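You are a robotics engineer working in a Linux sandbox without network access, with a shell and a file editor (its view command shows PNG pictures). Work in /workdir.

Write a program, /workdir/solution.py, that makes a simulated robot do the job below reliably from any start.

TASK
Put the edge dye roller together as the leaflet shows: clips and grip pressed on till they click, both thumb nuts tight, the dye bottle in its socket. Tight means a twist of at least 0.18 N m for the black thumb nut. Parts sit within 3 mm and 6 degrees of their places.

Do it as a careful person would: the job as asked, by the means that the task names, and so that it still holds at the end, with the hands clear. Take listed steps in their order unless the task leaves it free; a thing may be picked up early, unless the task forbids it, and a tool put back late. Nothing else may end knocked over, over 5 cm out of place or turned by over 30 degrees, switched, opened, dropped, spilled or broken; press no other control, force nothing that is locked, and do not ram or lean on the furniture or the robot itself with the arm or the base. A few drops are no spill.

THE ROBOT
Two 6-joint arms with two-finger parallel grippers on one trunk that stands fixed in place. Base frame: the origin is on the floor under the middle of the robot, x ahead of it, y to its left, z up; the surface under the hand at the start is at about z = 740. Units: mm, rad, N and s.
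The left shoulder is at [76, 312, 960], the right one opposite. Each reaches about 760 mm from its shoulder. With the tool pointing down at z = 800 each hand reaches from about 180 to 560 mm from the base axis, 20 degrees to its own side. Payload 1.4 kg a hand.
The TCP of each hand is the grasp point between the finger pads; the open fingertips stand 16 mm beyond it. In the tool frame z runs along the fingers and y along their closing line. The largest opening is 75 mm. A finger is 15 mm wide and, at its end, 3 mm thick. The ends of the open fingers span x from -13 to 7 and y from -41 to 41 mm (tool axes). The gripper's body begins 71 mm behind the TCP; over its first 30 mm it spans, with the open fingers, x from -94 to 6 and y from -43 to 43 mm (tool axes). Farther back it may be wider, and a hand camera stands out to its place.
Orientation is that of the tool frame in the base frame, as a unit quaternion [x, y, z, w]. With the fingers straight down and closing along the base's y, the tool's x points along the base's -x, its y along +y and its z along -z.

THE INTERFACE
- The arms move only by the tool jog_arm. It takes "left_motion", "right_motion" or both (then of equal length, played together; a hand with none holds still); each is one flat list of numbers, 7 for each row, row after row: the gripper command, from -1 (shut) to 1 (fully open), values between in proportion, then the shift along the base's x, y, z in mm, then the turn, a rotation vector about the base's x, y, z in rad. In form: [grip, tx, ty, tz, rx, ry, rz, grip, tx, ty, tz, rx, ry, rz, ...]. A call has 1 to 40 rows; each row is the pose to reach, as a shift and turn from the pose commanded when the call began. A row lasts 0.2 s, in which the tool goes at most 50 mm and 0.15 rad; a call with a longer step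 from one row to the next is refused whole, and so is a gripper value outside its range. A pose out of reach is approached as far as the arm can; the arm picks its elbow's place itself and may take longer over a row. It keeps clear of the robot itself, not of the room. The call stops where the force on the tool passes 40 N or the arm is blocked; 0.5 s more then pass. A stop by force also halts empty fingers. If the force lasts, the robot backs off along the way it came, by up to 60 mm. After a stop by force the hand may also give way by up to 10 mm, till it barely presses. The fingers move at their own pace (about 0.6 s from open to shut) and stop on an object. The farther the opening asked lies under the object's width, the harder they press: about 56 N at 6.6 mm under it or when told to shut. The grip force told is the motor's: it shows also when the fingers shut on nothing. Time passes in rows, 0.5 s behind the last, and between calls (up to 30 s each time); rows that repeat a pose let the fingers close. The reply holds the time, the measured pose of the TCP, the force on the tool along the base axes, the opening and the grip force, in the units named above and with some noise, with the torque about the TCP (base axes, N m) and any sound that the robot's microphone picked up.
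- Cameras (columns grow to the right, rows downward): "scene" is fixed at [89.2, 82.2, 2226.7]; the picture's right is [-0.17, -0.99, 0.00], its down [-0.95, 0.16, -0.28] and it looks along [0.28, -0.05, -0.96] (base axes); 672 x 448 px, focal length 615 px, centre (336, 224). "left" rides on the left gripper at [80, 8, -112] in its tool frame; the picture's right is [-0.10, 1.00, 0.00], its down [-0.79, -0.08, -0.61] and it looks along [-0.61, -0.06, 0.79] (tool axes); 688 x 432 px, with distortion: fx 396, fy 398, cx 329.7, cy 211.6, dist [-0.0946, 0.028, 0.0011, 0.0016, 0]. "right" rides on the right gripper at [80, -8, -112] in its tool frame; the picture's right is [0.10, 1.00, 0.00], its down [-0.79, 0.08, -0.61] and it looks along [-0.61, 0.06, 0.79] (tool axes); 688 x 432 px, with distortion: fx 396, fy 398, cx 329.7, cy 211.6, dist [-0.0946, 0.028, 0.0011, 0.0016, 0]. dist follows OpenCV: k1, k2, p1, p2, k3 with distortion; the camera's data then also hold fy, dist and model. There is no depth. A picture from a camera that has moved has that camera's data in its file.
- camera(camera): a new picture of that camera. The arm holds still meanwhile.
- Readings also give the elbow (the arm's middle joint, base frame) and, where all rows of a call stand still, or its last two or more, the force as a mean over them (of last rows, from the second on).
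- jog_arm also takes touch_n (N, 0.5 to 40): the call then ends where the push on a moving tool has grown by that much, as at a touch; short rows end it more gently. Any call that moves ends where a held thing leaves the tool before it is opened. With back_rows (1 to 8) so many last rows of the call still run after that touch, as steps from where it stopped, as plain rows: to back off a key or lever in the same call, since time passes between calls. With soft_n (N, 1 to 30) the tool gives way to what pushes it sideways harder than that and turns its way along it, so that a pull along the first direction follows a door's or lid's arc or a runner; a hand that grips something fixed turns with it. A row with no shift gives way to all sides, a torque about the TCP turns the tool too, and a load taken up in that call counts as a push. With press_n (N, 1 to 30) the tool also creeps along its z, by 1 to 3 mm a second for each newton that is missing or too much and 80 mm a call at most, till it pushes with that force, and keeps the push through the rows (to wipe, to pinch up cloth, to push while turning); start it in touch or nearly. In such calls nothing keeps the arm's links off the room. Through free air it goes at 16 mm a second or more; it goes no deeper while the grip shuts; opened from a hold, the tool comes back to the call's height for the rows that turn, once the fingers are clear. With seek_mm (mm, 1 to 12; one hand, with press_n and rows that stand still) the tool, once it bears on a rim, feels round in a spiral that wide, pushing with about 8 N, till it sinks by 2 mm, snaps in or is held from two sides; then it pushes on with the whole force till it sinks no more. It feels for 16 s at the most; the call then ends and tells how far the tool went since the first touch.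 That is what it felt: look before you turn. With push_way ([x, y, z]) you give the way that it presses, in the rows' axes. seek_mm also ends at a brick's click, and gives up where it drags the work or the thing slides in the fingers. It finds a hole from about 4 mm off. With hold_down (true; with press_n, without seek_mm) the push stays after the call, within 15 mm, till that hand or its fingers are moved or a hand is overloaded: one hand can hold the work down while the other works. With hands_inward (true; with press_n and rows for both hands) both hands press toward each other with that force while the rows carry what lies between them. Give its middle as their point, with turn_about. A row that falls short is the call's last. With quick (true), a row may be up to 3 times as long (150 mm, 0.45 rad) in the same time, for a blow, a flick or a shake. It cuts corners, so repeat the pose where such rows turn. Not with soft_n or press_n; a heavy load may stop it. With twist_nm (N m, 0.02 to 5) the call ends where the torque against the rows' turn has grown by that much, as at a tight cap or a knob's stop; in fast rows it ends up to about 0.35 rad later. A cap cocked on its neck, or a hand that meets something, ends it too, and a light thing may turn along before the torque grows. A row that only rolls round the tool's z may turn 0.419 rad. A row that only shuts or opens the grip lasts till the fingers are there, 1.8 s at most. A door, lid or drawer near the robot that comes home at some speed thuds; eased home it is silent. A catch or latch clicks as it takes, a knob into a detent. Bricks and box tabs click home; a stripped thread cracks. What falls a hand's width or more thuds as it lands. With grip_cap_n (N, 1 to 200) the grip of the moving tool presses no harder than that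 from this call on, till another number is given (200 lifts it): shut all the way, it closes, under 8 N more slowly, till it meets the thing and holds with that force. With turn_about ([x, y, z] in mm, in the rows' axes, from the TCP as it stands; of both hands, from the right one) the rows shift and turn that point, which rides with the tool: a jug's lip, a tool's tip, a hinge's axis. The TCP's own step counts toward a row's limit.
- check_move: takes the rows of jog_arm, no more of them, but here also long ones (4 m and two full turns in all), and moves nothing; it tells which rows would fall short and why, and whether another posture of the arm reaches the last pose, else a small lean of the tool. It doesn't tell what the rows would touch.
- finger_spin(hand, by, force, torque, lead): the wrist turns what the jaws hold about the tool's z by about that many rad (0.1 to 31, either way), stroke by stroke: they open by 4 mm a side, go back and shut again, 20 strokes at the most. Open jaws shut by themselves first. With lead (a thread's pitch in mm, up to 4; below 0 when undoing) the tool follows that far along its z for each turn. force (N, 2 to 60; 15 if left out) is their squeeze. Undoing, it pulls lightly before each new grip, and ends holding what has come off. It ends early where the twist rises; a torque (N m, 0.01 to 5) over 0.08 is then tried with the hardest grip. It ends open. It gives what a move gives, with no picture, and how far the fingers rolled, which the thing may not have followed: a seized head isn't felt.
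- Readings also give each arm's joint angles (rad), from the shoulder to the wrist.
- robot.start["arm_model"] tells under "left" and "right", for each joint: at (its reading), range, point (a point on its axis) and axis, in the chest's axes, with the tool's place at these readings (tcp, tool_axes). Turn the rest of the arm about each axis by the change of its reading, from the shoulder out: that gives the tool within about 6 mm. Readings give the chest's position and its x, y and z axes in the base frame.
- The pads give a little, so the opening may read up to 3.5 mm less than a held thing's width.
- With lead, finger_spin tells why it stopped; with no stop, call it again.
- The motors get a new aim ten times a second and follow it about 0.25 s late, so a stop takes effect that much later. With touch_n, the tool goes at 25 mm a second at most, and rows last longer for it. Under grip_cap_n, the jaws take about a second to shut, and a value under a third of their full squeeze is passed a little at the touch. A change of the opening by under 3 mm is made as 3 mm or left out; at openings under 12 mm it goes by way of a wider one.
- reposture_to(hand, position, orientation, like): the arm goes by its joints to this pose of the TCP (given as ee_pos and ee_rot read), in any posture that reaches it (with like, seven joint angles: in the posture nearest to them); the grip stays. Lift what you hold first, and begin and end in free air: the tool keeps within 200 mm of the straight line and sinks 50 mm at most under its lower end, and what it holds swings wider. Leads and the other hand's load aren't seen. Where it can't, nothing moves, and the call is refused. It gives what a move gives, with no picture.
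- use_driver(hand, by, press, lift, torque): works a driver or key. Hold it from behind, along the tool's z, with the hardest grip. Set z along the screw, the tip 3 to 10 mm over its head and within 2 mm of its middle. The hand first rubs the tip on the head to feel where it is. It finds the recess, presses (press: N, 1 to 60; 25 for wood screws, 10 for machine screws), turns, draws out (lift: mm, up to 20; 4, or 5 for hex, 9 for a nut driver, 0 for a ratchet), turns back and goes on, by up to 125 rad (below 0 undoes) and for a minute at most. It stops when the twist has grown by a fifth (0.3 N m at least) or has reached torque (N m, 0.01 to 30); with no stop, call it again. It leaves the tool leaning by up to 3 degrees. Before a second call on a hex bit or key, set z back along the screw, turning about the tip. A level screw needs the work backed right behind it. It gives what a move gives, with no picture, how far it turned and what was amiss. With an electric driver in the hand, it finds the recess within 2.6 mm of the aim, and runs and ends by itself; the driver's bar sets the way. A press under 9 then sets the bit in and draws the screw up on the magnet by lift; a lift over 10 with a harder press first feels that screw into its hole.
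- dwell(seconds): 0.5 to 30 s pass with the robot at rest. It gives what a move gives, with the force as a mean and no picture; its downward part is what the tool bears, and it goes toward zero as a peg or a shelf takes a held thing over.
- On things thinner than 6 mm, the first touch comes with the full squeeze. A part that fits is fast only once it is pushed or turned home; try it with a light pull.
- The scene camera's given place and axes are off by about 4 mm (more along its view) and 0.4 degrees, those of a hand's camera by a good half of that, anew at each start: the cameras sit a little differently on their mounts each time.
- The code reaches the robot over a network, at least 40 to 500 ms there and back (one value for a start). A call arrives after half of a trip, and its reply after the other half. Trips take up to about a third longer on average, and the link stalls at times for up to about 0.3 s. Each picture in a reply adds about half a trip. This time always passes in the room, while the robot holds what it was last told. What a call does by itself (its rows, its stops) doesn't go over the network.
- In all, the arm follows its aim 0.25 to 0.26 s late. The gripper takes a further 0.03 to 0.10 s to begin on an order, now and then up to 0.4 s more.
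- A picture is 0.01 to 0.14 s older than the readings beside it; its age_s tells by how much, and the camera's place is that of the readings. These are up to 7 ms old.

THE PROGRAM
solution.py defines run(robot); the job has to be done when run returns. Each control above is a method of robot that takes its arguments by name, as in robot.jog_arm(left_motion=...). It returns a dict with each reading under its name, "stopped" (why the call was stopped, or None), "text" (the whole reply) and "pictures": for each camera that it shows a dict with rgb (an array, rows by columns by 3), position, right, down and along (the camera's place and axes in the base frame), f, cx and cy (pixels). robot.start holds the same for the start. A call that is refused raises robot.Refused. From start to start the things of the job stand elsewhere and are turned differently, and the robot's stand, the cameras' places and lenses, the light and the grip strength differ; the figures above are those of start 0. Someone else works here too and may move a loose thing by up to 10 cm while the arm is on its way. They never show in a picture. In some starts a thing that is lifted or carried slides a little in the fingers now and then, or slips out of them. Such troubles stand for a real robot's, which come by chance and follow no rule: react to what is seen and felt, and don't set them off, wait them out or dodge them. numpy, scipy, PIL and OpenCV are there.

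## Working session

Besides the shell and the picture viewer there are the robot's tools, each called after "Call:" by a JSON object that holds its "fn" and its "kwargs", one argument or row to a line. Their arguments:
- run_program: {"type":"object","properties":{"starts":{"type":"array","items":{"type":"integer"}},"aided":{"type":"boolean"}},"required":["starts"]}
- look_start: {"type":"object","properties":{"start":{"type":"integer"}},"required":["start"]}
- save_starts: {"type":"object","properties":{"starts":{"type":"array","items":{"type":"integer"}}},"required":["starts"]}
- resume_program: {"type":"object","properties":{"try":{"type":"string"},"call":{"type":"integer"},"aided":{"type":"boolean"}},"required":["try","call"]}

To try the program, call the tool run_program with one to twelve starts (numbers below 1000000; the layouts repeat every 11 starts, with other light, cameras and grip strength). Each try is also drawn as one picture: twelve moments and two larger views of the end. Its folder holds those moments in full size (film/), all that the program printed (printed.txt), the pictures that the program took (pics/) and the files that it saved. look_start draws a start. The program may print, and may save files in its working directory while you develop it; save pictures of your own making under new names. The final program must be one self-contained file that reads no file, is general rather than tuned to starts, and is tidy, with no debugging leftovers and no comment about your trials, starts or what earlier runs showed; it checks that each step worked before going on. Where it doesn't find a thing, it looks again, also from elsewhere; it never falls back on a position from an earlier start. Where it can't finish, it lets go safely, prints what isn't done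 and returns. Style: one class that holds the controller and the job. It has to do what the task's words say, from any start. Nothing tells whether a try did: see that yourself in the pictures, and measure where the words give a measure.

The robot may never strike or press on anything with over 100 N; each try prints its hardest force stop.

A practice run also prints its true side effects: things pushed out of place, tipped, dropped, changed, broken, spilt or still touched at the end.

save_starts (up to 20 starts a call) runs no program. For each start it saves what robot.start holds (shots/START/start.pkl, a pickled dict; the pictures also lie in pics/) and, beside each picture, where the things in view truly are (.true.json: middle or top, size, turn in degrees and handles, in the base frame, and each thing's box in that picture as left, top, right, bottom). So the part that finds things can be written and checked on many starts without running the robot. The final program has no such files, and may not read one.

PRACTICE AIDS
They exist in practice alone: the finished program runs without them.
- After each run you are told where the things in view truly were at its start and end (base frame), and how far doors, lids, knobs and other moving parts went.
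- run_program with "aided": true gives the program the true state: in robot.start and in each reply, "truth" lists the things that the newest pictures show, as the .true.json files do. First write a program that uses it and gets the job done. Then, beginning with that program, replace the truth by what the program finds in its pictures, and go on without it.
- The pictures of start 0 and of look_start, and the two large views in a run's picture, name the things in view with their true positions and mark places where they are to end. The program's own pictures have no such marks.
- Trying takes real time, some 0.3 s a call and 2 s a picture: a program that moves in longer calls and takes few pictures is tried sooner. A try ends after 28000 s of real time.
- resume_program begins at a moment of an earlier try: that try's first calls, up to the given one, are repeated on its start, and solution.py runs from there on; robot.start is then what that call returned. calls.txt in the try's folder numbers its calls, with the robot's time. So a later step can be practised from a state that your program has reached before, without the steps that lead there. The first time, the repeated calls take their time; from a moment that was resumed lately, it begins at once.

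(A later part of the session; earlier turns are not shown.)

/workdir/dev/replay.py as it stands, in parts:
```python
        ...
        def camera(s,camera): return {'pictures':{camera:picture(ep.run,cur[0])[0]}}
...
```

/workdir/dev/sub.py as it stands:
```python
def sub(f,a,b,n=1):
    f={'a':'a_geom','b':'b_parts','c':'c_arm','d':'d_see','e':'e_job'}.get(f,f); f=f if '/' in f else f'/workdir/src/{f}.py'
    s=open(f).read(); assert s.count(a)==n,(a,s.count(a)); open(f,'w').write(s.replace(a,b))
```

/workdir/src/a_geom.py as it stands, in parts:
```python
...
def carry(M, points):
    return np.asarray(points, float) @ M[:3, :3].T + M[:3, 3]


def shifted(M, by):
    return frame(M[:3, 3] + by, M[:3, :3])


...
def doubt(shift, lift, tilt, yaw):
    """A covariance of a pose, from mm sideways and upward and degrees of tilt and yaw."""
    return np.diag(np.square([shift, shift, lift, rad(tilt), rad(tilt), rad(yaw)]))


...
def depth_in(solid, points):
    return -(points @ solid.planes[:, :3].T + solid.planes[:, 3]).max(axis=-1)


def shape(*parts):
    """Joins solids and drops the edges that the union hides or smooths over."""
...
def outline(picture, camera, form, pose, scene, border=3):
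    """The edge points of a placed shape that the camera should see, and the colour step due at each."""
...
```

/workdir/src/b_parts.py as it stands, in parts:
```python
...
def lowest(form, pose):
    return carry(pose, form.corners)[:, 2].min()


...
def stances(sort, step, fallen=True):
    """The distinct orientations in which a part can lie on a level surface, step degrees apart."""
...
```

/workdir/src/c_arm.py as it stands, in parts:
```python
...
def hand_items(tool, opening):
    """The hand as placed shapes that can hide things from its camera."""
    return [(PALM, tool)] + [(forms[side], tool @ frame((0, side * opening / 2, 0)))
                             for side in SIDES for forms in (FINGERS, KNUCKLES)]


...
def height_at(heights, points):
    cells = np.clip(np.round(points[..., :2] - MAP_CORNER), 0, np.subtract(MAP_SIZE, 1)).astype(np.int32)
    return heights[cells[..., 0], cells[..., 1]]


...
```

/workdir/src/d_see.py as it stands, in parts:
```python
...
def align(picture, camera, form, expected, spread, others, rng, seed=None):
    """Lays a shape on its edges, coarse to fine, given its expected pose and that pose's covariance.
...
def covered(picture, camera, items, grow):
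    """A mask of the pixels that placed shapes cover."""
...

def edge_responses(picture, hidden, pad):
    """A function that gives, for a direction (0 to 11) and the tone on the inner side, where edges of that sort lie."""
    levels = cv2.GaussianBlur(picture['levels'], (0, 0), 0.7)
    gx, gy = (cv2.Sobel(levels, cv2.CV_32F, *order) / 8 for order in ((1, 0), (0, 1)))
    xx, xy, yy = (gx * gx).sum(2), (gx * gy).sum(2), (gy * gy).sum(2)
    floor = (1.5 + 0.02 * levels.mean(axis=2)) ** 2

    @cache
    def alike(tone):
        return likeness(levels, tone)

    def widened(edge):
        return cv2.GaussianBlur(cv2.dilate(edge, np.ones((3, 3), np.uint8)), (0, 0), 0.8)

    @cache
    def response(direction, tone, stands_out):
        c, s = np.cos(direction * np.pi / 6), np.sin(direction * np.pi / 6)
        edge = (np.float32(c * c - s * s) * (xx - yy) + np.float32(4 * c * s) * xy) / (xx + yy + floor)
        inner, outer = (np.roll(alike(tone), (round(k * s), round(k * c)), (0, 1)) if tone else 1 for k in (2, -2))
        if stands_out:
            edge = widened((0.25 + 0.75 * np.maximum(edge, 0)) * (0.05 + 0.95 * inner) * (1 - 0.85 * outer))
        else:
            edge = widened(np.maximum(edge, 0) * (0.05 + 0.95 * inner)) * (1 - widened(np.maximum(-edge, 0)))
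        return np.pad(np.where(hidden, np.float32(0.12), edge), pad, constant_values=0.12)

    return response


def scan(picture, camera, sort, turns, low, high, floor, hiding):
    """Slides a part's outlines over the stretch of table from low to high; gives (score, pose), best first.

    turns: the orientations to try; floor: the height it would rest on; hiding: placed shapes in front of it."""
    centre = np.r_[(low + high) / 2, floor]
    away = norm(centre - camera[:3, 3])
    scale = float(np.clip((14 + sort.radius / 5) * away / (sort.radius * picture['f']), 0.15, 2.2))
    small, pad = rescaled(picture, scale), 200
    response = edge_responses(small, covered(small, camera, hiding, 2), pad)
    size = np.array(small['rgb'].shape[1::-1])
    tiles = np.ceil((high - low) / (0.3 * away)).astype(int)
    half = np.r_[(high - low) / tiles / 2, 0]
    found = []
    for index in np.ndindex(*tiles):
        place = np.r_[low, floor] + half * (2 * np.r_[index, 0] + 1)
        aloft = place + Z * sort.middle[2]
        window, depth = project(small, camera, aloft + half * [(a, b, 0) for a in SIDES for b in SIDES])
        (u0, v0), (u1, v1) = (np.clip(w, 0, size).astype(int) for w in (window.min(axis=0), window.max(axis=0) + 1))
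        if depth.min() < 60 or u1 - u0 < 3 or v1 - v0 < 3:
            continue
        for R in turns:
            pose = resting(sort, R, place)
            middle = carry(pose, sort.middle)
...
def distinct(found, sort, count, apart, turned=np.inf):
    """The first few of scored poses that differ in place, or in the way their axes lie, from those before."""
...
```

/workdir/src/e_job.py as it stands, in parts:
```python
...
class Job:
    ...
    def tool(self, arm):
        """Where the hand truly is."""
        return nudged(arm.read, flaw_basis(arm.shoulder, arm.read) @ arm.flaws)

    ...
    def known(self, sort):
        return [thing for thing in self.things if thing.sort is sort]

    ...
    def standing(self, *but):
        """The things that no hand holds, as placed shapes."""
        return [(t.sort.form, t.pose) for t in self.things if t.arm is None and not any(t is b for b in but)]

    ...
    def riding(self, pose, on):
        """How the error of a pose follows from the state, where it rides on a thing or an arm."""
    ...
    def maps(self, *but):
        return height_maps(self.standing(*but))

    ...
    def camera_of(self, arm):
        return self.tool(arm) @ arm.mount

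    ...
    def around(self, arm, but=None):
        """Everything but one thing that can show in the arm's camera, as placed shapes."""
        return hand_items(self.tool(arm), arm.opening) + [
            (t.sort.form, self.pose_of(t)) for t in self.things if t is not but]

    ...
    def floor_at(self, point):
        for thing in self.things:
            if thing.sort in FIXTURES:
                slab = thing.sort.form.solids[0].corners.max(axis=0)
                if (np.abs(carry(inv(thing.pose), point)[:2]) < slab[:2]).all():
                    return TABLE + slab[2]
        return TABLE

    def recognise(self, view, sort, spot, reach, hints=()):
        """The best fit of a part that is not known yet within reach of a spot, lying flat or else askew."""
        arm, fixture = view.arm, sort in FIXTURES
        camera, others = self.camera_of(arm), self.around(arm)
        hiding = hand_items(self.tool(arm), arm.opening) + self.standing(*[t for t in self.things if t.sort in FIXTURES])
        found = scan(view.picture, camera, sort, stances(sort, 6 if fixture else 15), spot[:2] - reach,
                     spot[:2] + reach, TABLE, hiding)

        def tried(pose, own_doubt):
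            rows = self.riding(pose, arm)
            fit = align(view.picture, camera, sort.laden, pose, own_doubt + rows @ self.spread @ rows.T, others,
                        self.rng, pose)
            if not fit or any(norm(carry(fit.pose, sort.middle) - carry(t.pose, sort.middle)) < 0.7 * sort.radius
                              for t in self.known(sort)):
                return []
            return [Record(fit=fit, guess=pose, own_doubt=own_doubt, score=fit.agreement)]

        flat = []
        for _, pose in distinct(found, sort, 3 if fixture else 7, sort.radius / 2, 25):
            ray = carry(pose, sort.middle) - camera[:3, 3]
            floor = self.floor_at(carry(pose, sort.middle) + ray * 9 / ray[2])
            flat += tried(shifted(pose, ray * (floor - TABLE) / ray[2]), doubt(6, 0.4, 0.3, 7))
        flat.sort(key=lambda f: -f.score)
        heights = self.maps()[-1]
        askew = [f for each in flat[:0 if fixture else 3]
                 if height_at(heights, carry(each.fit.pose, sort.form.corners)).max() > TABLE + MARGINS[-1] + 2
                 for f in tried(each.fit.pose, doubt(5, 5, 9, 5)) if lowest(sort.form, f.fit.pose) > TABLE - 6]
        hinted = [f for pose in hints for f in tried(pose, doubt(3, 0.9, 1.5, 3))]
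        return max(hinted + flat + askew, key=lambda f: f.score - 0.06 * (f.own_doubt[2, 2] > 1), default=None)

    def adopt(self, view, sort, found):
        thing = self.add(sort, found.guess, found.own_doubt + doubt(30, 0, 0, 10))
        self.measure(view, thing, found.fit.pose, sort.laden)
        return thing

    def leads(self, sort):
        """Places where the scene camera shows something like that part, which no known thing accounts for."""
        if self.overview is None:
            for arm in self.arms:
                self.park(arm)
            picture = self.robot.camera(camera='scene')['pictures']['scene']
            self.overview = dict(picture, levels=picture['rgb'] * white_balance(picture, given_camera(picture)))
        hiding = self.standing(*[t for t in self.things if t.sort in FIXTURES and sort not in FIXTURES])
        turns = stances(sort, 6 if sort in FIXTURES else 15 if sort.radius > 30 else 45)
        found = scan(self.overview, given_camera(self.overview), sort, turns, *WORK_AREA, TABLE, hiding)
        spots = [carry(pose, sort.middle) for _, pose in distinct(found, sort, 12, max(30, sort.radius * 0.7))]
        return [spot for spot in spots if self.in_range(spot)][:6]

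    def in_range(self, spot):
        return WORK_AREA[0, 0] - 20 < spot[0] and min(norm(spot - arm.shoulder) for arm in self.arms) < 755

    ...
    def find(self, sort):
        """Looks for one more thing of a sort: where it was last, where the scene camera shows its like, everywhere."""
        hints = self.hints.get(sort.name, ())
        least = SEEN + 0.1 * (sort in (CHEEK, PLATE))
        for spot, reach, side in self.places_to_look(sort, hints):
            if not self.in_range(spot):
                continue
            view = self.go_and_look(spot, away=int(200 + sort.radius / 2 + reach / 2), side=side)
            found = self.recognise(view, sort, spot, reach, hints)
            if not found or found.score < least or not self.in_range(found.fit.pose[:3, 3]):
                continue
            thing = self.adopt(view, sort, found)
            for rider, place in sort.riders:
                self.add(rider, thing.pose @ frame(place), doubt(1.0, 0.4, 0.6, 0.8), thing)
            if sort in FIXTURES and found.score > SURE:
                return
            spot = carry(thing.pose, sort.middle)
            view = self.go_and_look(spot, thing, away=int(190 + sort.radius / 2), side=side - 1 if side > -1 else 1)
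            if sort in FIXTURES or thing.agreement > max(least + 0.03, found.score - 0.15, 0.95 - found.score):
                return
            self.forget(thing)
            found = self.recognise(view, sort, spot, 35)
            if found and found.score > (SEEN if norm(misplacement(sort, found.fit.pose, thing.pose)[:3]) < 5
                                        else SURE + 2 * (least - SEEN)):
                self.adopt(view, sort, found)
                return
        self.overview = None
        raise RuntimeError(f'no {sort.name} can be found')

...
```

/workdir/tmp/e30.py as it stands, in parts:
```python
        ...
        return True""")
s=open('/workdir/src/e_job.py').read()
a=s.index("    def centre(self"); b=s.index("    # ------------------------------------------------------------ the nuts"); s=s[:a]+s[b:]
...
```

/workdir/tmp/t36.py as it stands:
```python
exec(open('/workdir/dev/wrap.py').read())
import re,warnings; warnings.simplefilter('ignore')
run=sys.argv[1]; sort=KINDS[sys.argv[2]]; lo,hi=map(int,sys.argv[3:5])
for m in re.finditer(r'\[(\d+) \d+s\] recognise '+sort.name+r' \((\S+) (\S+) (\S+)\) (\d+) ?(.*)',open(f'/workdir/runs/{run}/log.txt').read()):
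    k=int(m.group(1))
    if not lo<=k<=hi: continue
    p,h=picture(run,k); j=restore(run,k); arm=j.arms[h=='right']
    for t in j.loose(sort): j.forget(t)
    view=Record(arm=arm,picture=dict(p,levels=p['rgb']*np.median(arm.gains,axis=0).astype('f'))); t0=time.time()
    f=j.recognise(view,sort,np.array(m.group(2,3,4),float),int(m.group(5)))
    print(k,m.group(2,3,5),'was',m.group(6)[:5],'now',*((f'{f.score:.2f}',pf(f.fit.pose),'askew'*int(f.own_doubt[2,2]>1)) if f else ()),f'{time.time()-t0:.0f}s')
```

View /workdir/tmp/a.png

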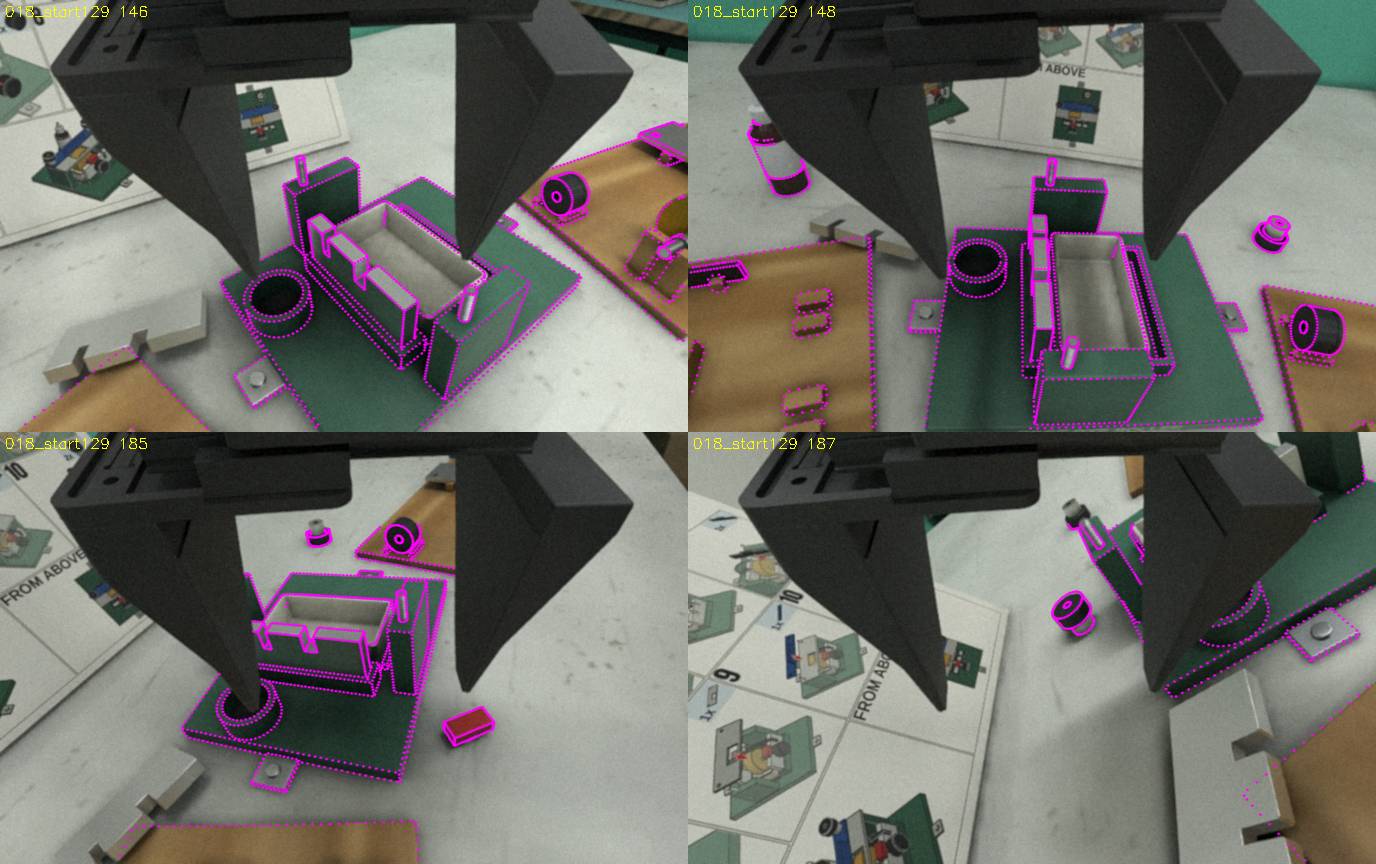

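```bash
cd /workdir; mkdir -p old/src_pre19; cp src/*.py old/src_pre19/; python3 - <<'E'
exec(open('/workdir/dev/sub.py').read())
sub('d','''def edge_responses(''','''def traced(picture, camera, items, grow):
    """A mask of the pixels on the edges of placed shapes."""
    mask = np.zeros(picture['rgb'].shape[:2], np.uint8)
    for item in items:
        for pixel in outline(picture, camera, *item, items).pixels.round().astype(int).tolist():
            cv2.circle(mask, pixel, grow, 1, -1)
    return mask > 0


def overlap(form, pose, items):
    """The share of a placed shape's edges that would lie deep inside other ones."""
    inside = np.zeros(len(form.rows), bool)
    for other, place in items:
        points = carry(inv(place) @ pose, form.rows[:, 0])
        if (norm(points - other.middle, axis=1) < other.radius).any():
            inside |= np.any([depth_in(solid, points) > 2 for solid in other.solids], axis=0)
    return inside.mean()


def edge_responses(''')
sub('d',"def scan(picture, camera, sort, turns, low, high, floor, hiding):","def scan(picture, camera, sort, turns, low, high, hiding, ground):")
sub('d',"""    turns: the orientations to try; floor: the height it would rest on; hiding: placed shapes in front of it.\"\"\"
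    centre = np.r_[(low + high) / 2, floor]""","""    turns: the orientations to try; hiding, ground: placed shapes that are not the part, or that it may lie on.\"\"\"
    centre = np.r_[(low + high) / 2, TABLE]""")
sub('d',"covered(small, camera, hiding, 2), pad)","covered(small, camera, hiding, 2) | traced(small, camera, ground, 1), pad)")
sub('d',"place = np.r_[low, floor] + half","place = np.r_[low, TABLE] + half")
s=open('/workdir/src/e_job.py').read()
a=s.index("    def recognise("); b=s.index("    def adopt(")
s=s[:a]+'''    def scenery(self, sort):
        """The placed shapes that a part of a sort cannot be, and those that it may lie on."""
        ground = [t for t in self.things if t.sort in FIXTURES and sort not in FIXTURES]
        return self.standing(*ground), [(t.sort.form, t.pose) for t in ground]

    def recognise(self, view, sort, spot, reach, hints=()):
        """The best fit of a part that is not known yet within reach of a spot, lying flat or else askew."""
        arm, picture, fixture = view.arm, view.picture, sort in FIXTURES
        camera, others, (hiding, ground) = self.camera_of(arm), self.around(arm), self.scenery(sort)
        found = scan(picture, camera, sort, stances(sort, 6 if fixture else 15), spot[:2] - reach, spot[:2] + reach,
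                     hand_items(self.tool(arm), arm.opening) + hiding, ground)
        explained = traced(picture, camera, hiding + ground, 3)

        def credit(pose):
            """Less than 1 where a part would be largely hidden, borrow others' edges or pass through them."""
            item = (sort.laden, pose)
            u, v = outline(picture, camera, *item, others + [item]).pixels.round().astype(int).T
            own = (~explained[v, u]).sum() / (len(outline(picture, camera, *item, [item], -1000).pixels) + 1)
            return min(1.0, 0.4 + own) * (1 - 4 * overlap(*item, hiding + ground))

        def tried(pose, own_doubt):
            rows = self.riding(pose, arm)
            fit = align(picture, camera, sort.laden, pose, own_doubt + rows @ self.spread @ rows.T, others, self.rng, pose)
            if not fit or not self.in_range(carry(fit.pose, sort.middle)) or any(
                    norm(carry(fit.pose, sort.middle) - carry(t.pose, sort.middle)) < 0.7 * sort.radius
                    for t in self.known(sort)):
                return []
            score = fit.agreement * (1 if fixture else credit(fit.pose))
            return [Record(fit=fit, guess=pose, own_doubt=own_doubt, score=score)]

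        flat = []
        for _, pose in distinct(found, sort, 3 if fixture else 7 + reach // 20, sort.radius / 2, 25):
            ray = carry(pose, sort.middle) - camera[:3, 3]
            floor = self.floor_at(carry(pose, sort.middle) + ray * 9 / ray[2])
            flat += tried(shifted(pose, ray * (floor - TABLE) / ray[2]), doubt(6, 0.4, 0.3, 7))
        flat.sort(key=lambda f: -f.fit.agreement)
        heights = self.maps()[-1]
        askew = [f for each in flat[:0 if fixture else 3 + reach // 40]
                 if height_at(heights, carry(each.fit.pose, sort.form.corners)).max() > TABLE + MARGINS[-1] + 2
                 for f in tried(each.fit.pose, doubt(5, 5, 9, 5)) if lowest(sort.form, f.fit.pose) > TABLE - 6]
        hinted = [f for pose in hints for f in tried(pose, doubt(3, 0.9, 1.5, 3))]
        return max(hinted + flat + askew, key=lambda f: f.score - 0.06 * (f.own_doubt[2, 2] > 1), default=None)

'''+s[b:]
open('/workdir/src/e_job.py','w').write(s)
sub('e',"""        hiding = self.standing(*[t for t in self.things if t.sort in FIXTURES and sort not in FIXTURES])
        turns""","""        turns""")
sub('e',"*WORK_AREA, TABLE, hiding)","*WORK_AREA, *self.scenery(sort))")
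sub('e',"if not found or found.score < least or not self.in_range(found.fit.pose[:3, 3]):","if not found or found.score < least:")
E
timeout 500 python3 tmp/t36.py 018_start129 cheek 141 200
```

```text
144 ('534', '-12', '50') was 0.27  now 0.28 (498.7 3.5 756.4)(11.2 -0.0 -90.0)  2s
146 ('560', '-11', '50') was 0.46  now 0.26 (530.5 53.4 756.2)(-179.3 -0.1 -90.1)  2s
148 ('560', '-11', '130') was 0.49  now 0.38 (517.5 95.6 753.5)(-164.5 0.1 89.9)  3s
152 ('534', '-294', '45') was 0.28  now 0.21 (528.6 -322.3 753.7)(76.1 -0.1 -90.0)  2s
155 ('570', '227', '45') was 0.29  now 0.33 (561.0 244.3 753.4)(-74.5 -0.0 90.0)  2s
157 ('407', '310', '45') was 0.37  now 0.33 (448.0 375.4 752.9)(15.9 0.2 89.9)  1s
160 ('534', '-252', '45') was 0.28  now 0.27 (528.9 -320.1 752.5)(-104.0 0.0 89.7)  2s
162 ('310', '-600', '130') was 0.26  now 0.23 (294.6 -673.4 741.7)(0.2 -0.0 -0.1)  3s
164 ('510', '-600', '130') was 0.33  now 0.38 (611.5 -744.0 747.3)(-179.7 0.1 -89.7)  2s
166 ('710', '-600', '130') was 0.37  now 2s
168 ('310', '-400', '130') was 0.47  now 0.39 (233.9 -374.8 784.4)(-14.4 89.6 166.0)  2s
170 ('510', '-400', '130') was 0.46  now 0.44 (517.7 -355.4 789.8)(34.1 72.5 -44.0) askew 2s
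172 ('710', '-400', '130') was 0.12  now 0.18 (705.1 -462.5 742.3)(0.7 0.3 90.3)  2s
174 ('310', '-200', '130') was 0.42  now 0.28 (207.3 -251.4 744.6)(90.0 -0.0 90.0)  2s
176 ('510', '-200', '130') was 0.63  now 0.44 (477.1 -94.6 796.2)(-88.7 88.9 -88.6)  2s
178 ('537', '-85', '35') was 0.26  now 0.43 (559.4 -150.8 756.8)(0.2 -0.2 -90.3)  1s
180 ('710', '-200', '130') was 0.71  now 0.70 (727.9 -140.2 784.5)(81.6 -88.5 84.3)  2s
182 ('310', '0', '130') was 0.45  now 0.35 (471.8 128.9 753.2)(-75.1 -0.1 89.7)  2s
185 ('510', '0', '130') was 0.48  now 0.35 (480.8 56.9 756.3)(-179.6 -0.0 -89.9)  2s
187 ('710', '0', '130') was 0.50  now 0.74 (628.0 108.5 743.8)(73.5 0.4 -70.2) askew 2s
189 ('310', '200', '130') was 0.54  now 0.24 (396.9 319.9 753.8)(104.9 0.3 90.0)  2s
191 ('510', '200', '130') was 0.29  now 0.37 (437.8 263.7 753.9)(-164.5 -0.1 -90.2)  2s
193 ('710', '200', '130') was 0.60  now 0.64 (569.1 264.1 794.8)(31.5 -77.0 -105.5) askew 2s
195 ('310', '400', '130') was 0.33  now 0.41 (434.8 341.0 760.0)(106.3 -0.8 87.2) askew 2s
197 ('510', '400', '130') was 0.52  now 0.38 (417.0 329.4 754.5)(105.2 -0.1 -89.9)  2s
199 ('435', '254', '35') was 0.37  now 0.31 (475.2 194.1 754.0)(16.6 -0.0 -90.0)  1s
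```

```bash
cd /workdir; ls; wc -l src/*.py; ls tmp | head -80; cat tmp/t36.py
```

```text
dev
old
pics
runs
shots
solution.py
src
start0
tmp
   349 src/a_geom.py
   175 src/b_parts.py
   236 src/c_arm.py
   209 src/d_see.py
  1152 src/e_job.py
  2121 total
a.png
a28_a.pkl
a28_b.pkl
an_a.pkl
an_b.pkl
b.png
basepos.py
bl_a.pkl
bl_b.pkl
blk.py
body.py
body0.py
body2.py
body3.py
body4.py
c.png
c45_a.pkl
c45_b.pkl
d.png
e1.py
e2.py
e3.py
e30.py
e31.py
e4.py
e5.py
fl0.pkl
fl6.pkl
h28_a.pkl
h28_b.pkl
k.py
log.pkl
m0.png
m1.png
m2.png
mont.py
mv.pkl
n1_a.pkl
n1_b.pkl
n2_a.pkl
n2_b.pkl
n3_a.pkl
n3_b.pkl
n4_a.pkl
n4_b.pkl
o1
o1.txt
o2
o2.txt
old_a.pkl
old_b.pkl
park.py
r12_a.pkl
r12_b.pkl
ray_a.pkl
ray_b.pkl
reach.py
rp.sh
s2.txt
s3.txt
s8.txt
sc.py
scene.pkl
sim1.out
t1.py
t10.py
t11.py
t12.py
t13.py
t2.py
t20.py
t21.py
t22.py
t23.out
t23.py
t24.py
t25.py
t26.py
t27.py
t3.py
exec(open('/workdir/dev/wrap.py').read())
import re,warnings; warnings.simplefilter('ignore')
run=sys.argv[1]; sort=KINDS[sys.argv[2]]; lo,hi=map(int,sys.argv[3:5])
for m in re.finditer(r'\[(\d+) \d+s\] recognise '+sort.name+r' \((\S+) (\S+) (\S+)\) (\d+) ?(.*)',open(f'/workdir/runs/{run}/log.txt').read()):
    k=int(m.group(1))
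    if not lo<=k<=hi: continue
    p,h=picture(run,k); j=restore(run,k); arm=j.arms[h=='right']
    for t in j.loose(sort): j.forget(t)
    view=Record(arm=arm,picture=dict(p,levels=p['rgb']*np.median(arm.gains,axis=0).astype('f'))); t0=time.time()
    f=j.recognise(view,sort,np.array(m.group(2,3,4),float),int(m.group(5)))
    print(k,m.group(2,3,5),'was',m.group(6)[:5],'now',*((f'{f.score:.2f}',pf(f.fit.pose),'askew'*int(f.own_doubt[2,2]>1)) if f else ()),f'{time.time()-t0:.0f}s')
```

```bash
cd /workdir; cat src/d_see.py
```

```text
# ---------------------------------------------------------------- finding and measuring shapes

WORK_AREA = np.array([(220.0, -700.0), (800.0, 700.0)])


def on_level(picture, camera, pixels, height):
    rays = sight(picture, camera, pixels)
    return camera[:3, 3] + rays * ((height - camera[2, 3]) / np.minimum(rays[:, 2], -0.02))[:, None]


def white_balance(picture, camera):
    """Gains that give the table top its usual colour."""
    spots = lattice((*WORK_AREA[0], TABLE), (*WORK_AREA[1], TABLE), 8)
    pixels, depth = project(picture, camera, spots)
    u, v = pixels[in_frame(picture, pixels, depth)].astype(int).T
    colours = picture['rgb'][v, u].astype(float)
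    low, high = np.percentile(colours.min(axis=1), (72, 92))
    table = colours[(colours.min(axis=1) >= low) & (colours.min(axis=1) <= high)]
    return (TONES['table'] / table.mean(axis=0)).astype(np.float32)


def likeness(colours, tones):
    """How well colours pass for tones in some light, shade or gloss, from 0 to 1."""
    tones = np.asarray(tones, np.float32)
    size = norm(tones, axis=-1)
    gloss = colours.min(axis=-1) - tones.min(axis=-1) * colours.max(axis=-1) / tones.max(axis=-1)
    colours = colours - np.clip(gloss, 0, 30)[..., None]
    along = (colours * tones).sum(-1) / size
    near = np.clip(along, 0.45 * size, 1.25 * size + 45)
    off = (colours * colours).sum(-1) - 2 * near * along + near * near
    return np.exp(-0.5 * off / (9 + 0.09 * near) ** 2)


def agreement(picture, line, where, strength, moved):
    """How well a picture bears out an outline, in edges and in colour, from 0 to 1."""
    fit = support(where, strength, moved, 1.0)[0]
    known = np.nan_to_num(norm(line.due, axis=1)) > 45
    inner = line.pixels + (moved[:, None] - 2.2) * line.normal
    colours = cv2.remap(picture['levels'], inner[None].astype(np.float32), None, cv2.INTER_LINEAR)[0]
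    fit[known] *= 0.3 + 0.7 * likeness(colours[known], line.tones[known])
    weight = np.where(line.rim, 1.0, 0.35)
    return fit @ weight / (weight.sum() + 5)


def align(picture, camera, form, expected, spread, others, rng, seed=None):
    """Lays a shape on its edges, coarse to fine, given its expected pose and that pose's covariance.

    seed: a pose that is about right in the picture. Gives the pose, the information gained and the agreement;
    None if the shape is out of sight."""
    root = np.linalg.cholesky(spread)
    pose, left_open = expected, spread
    if seed is not None:
        sight_line = carry(seed, form.middle) - camera[:3, 3]
        sideways = np.cross(np.eye(3), unit(sight_line)) @ lever(seed[:3, :3] @ form.middle)[:3]
        pose, left_open = seed, inv(inv(spread) + sideways.T @ sideways / (1 + form.radius / 40) ** 2)
    line = outline(picture, camera, form, pose, others + [(form, pose)])
    if len(line.points) < 12:
        return None
    J = np.c_[line.gain, np.cross(line.points - pose[:3, 3], line.gain)]
    span = np.clip(3 * np.percentile(np.sqrt((J @ left_open * J).sum(1)), 75), 4, 60)
    for _ in range(7):
        scale = min(1.0, 16 / span)
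        shown = rescaled(picture, scale) if scale < 1 else picture
        line = outline(shown, camera, form, pose, others + [(form, pose)])
        if len(line.points) < 12:
            return None
        J = np.c_[line.gain, np.cross(line.points - pose[:3, 3], line.gain)]
        where, strength = edge_marks(shown, line, round(span * scale))
        change, information = best_shift(J, where, strength, root, gap(expected, pose), span * scale, rng)
        pose, moved = nudged(pose, change), J @ change
        if span <= 5 and np.percentile(np.abs(moved), 90) < 1.2:
            break
        span = max(4, span / 3, min(span / 1.5, np.percentile(np.abs(moved), 90) / scale))
    return Record(pose=pose, information=information, agreement=agreement(shown, line, where, strength, moved))


def rescaled(picture, scale):
    levels = cv2.resize(picture['levels'], None, fx=scale, fy=scale,
                        interpolation=cv2.INTER_AREA if scale < 1 else cv2.INTER_CUBIC)
    return dict(picture, rgb=levels, levels=levels, f=picture['f'] * scale, fy=picture.get('fy', picture['f']) * scale,
                cx=(picture['cx'] + 0.5) * scale - 0.5, cy=(picture['cy'] + 0.5) * scale - 0.5)


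def covered(picture, camera, items, grow):
    """A mask of the pixels that placed shapes cover."""
    mask = np.zeros(picture['rgb'].shape[:2], np.uint8)
    for form, pose in items:
        for solid in form.solids:
            pixels, depth = project(picture, camera, carry(pose, solid.corners))
            if (depth > 5).sum() >= 3:
                cv2.fillConvexPoly(mask, cv2.convexHull(pixels[depth > 5].round().astype(np.int32)), 1)
    return cv2.dilate(mask, np.ones((2 * grow + 1,) * 2, np.uint8)) > 0


def traced(picture, camera, items, grow):
    """A mask of the pixels on the edges of placed shapes."""
    mask = np.zeros(picture['rgb'].shape[:2], np.uint8)
    for item in items:
        for pixel in outline(picture, camera, *item, items).pixels.round().astype(int).tolist():
            cv2.circle(mask, pixel, grow, 1, -1)
    return mask > 0


def overlap(form, pose, items):
    """The share of a placed shape's edges that would lie deep inside other ones."""
    inside = np.zeros(len(form.rows), bool)
    for other, place in items:
        points = carry(inv(place) @ pose, form.rows[:, 0])
        if (norm(points - other.middle, axis=1) < other.radius).any():
            inside |= np.any([depth_in(solid, points) > 2 for solid in other.solids], axis=0)
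    return inside.mean()


def edge_responses(picture, hidden, pad):
    """A function that gives, for a direction (0 to 11) and the tone on the inner side, where edges of that sort lie."""
    levels = cv2.GaussianBlur(picture['levels'], (0, 0), 0.7)
    gx, gy = (cv2.Sobel(levels, cv2.CV_32F, *order) / 8 for order in ((1, 0), (0, 1)))
    xx, xy, yy = (gx * gx).sum(2), (gx * gy).sum(2), (gy * gy).sum(2)
    floor = (1.5 + 0.02 * levels.mean(axis=2)) ** 2

    @cache
    def alike(tone):
        return likeness(levels, tone)

    def widened(edge):
        return cv2.GaussianBlur(cv2.dilate(edge, np.ones((3, 3), np.uint8)), (0, 0), 0.8)

    @cache
    def response(direction, tone, stands_out):
        c, s = np.cos(direction * np.pi / 6), np.sin(direction * np.pi / 6)
        edge = (np.float32(c * c - s * s) * (xx - yy) + np.float32(4 * c * s) * xy) / (xx + yy + floor)
        inner, outer = (np.roll(alike(tone), (round(k * s), round(k * c)), (0, 1)) if tone else 1 for k in (2, -2))
        if stands_out:
            edge = widened((0.25 + 0.75 * np.maximum(edge, 0)) * (0.05 + 0.95 * inner) * (1 - 0.85 * outer))
        else:
            edge = widened(np.maximum(edge, 0) * (0.05 + 0.95 * inner)) * (1 - widened(np.maximum(-edge, 0)))
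        return np.pad(np.where(hidden, np.float32(0.12), edge), pad, constant_values=0.12)

    return response


def scan(picture, camera, sort, turns, low, high, hiding, ground):
    """Slides a part's outlines over the stretch of table from low to high; gives (score, pose), best first.

    turns: the orientations to try; hiding, ground: placed shapes that are not the part, or that it may lie on."""
    centre = np.r_[(low + high) / 2, TABLE]
    away = norm(centre - camera[:3, 3])
    scale = float(np.clip((14 + sort.radius / 5) * away / (sort.radius * picture['f']), 0.15, 2.2))
    small, pad = rescaled(picture, scale), 200
    response = edge_responses(small, covered(small, camera, hiding, 2) | traced(small, camera, ground, 1), pad)
    size = np.array(small['rgb'].shape[1::-1])
    tiles = np.ceil((high - low) / (0.3 * away)).astype(int)
    half = np.r_[(high - low) / tiles / 2, 0]
    found = []
    for index in np.ndindex(*tiles):
        place = np.r_[low, TABLE] + half * (2 * np.r_[index, 0] + 1)
        aloft = place + Z * sort.middle[2]
        window, depth = project(small, camera, aloft + half * [(a, b, 0) for a in SIDES for b in SIDES])
        (u0, v0), (u1, v1) = (np.clip(w, 0, size).astype(int) for w in (window.min(axis=0), window.max(axis=0) + 1))
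        if depth.min() < 60 or u1 - u0 < 3 or v1 - v0 < 3:
            continue
        for R in turns:
            pose = resting(sort, R, place)
            middle = carry(pose, sort.middle)
            line = outline(small, camera, sort.laden, pose, [(sort.laden, pose)], border=-pad)
            offsets = np.clip(np.round(line.pixels - project(small, camera, middle)[0]), -pad, pad).astype(int) + pad
            directions = np.round(np.arctan2(*line.normal.T[::-1]) * 6 / np.pi).astype(int) % 12
            known = np.nan_to_num(norm(line.due, axis=1)) > 45
            total, weights = np.zeros((v1 - v0, u1 - u0), np.float32), 1e-6
            for k in np.linspace(0, len(offsets) - 1, min(len(offsets), 40 + int(sort.radius / 2))).astype(int):
                tone = () if np.isnan(line.tones[k, 0]) else tuple(line.tones[k])
                edges = response(directions[k] % (12 if tone else 6), tone, known[k])
                weight = 1.0 if line.rim[k] else 0.4
                total += np.float32(weight) * edges[v0 + offsets[k, 1]:, u0 + offsets[k, 0]:][:v1 - v0, :u1 - u0]
                weights += weight
            for _ in range(2):
                v, u = np.unravel_index(total.argmax(), total.shape)
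                spot = on_level(small, camera, (u0 + u, v0 + v), middle[2])[0]
                found.append((total[v, u] / weights, shifted(pose, spot - middle)))
                cv2.circle(total, (int(u), int(v)), 10, 0, -1)
    return sorted(found, key=lambda f: -f[0])


def distinct(found, sort, count, apart, turned=np.inf):
    """The first few of scored poses that differ in place, or in the way their axes lie, from those before."""
    kept = []
    for score, pose in found:
        if len(kept) < count and all(
                norm(carry(pose, sort.middle) - carry(other, sort.middle)) > apart
                or norm(rotvec(nearest_spin(sort, pose, other)[:3, :3] @ other[:3, :3].T)) > rad(turned)
                for _, other in kept):
            kept.append((score, pose))
    return kept


def fitted_mount(picture, mount, opening, rng):
    """A hand camera's true pose on its tool, from where the open fingers show."""
    items = [(FINGERS[side], frame((0, side * opening / 2, 0))) for side in SIDES]
    fitted = mount
    for span in (24, 8, 5):
        lines = [outline(picture, fitted, *item, items) for item in items]
        J = np.concatenate([-np.c_[e.gain, np.cross(e.points - fitted[:3, 3], e.gain)][e.rim] for e in lines])
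        where, strength = (np.concatenate([marks[e.rim] for marks, e in zip(both, lines)])
                           for both in zip(*[edge_marks(picture, e, span) for e in lines]))
        root = np.sqrt(doubt(3, 3, 0.3, 0.3))
        fitted = nudged(fitted, best_shift(J, where, strength, root, gap(mount, fitted), span, rng)[0])
    return fitted
```

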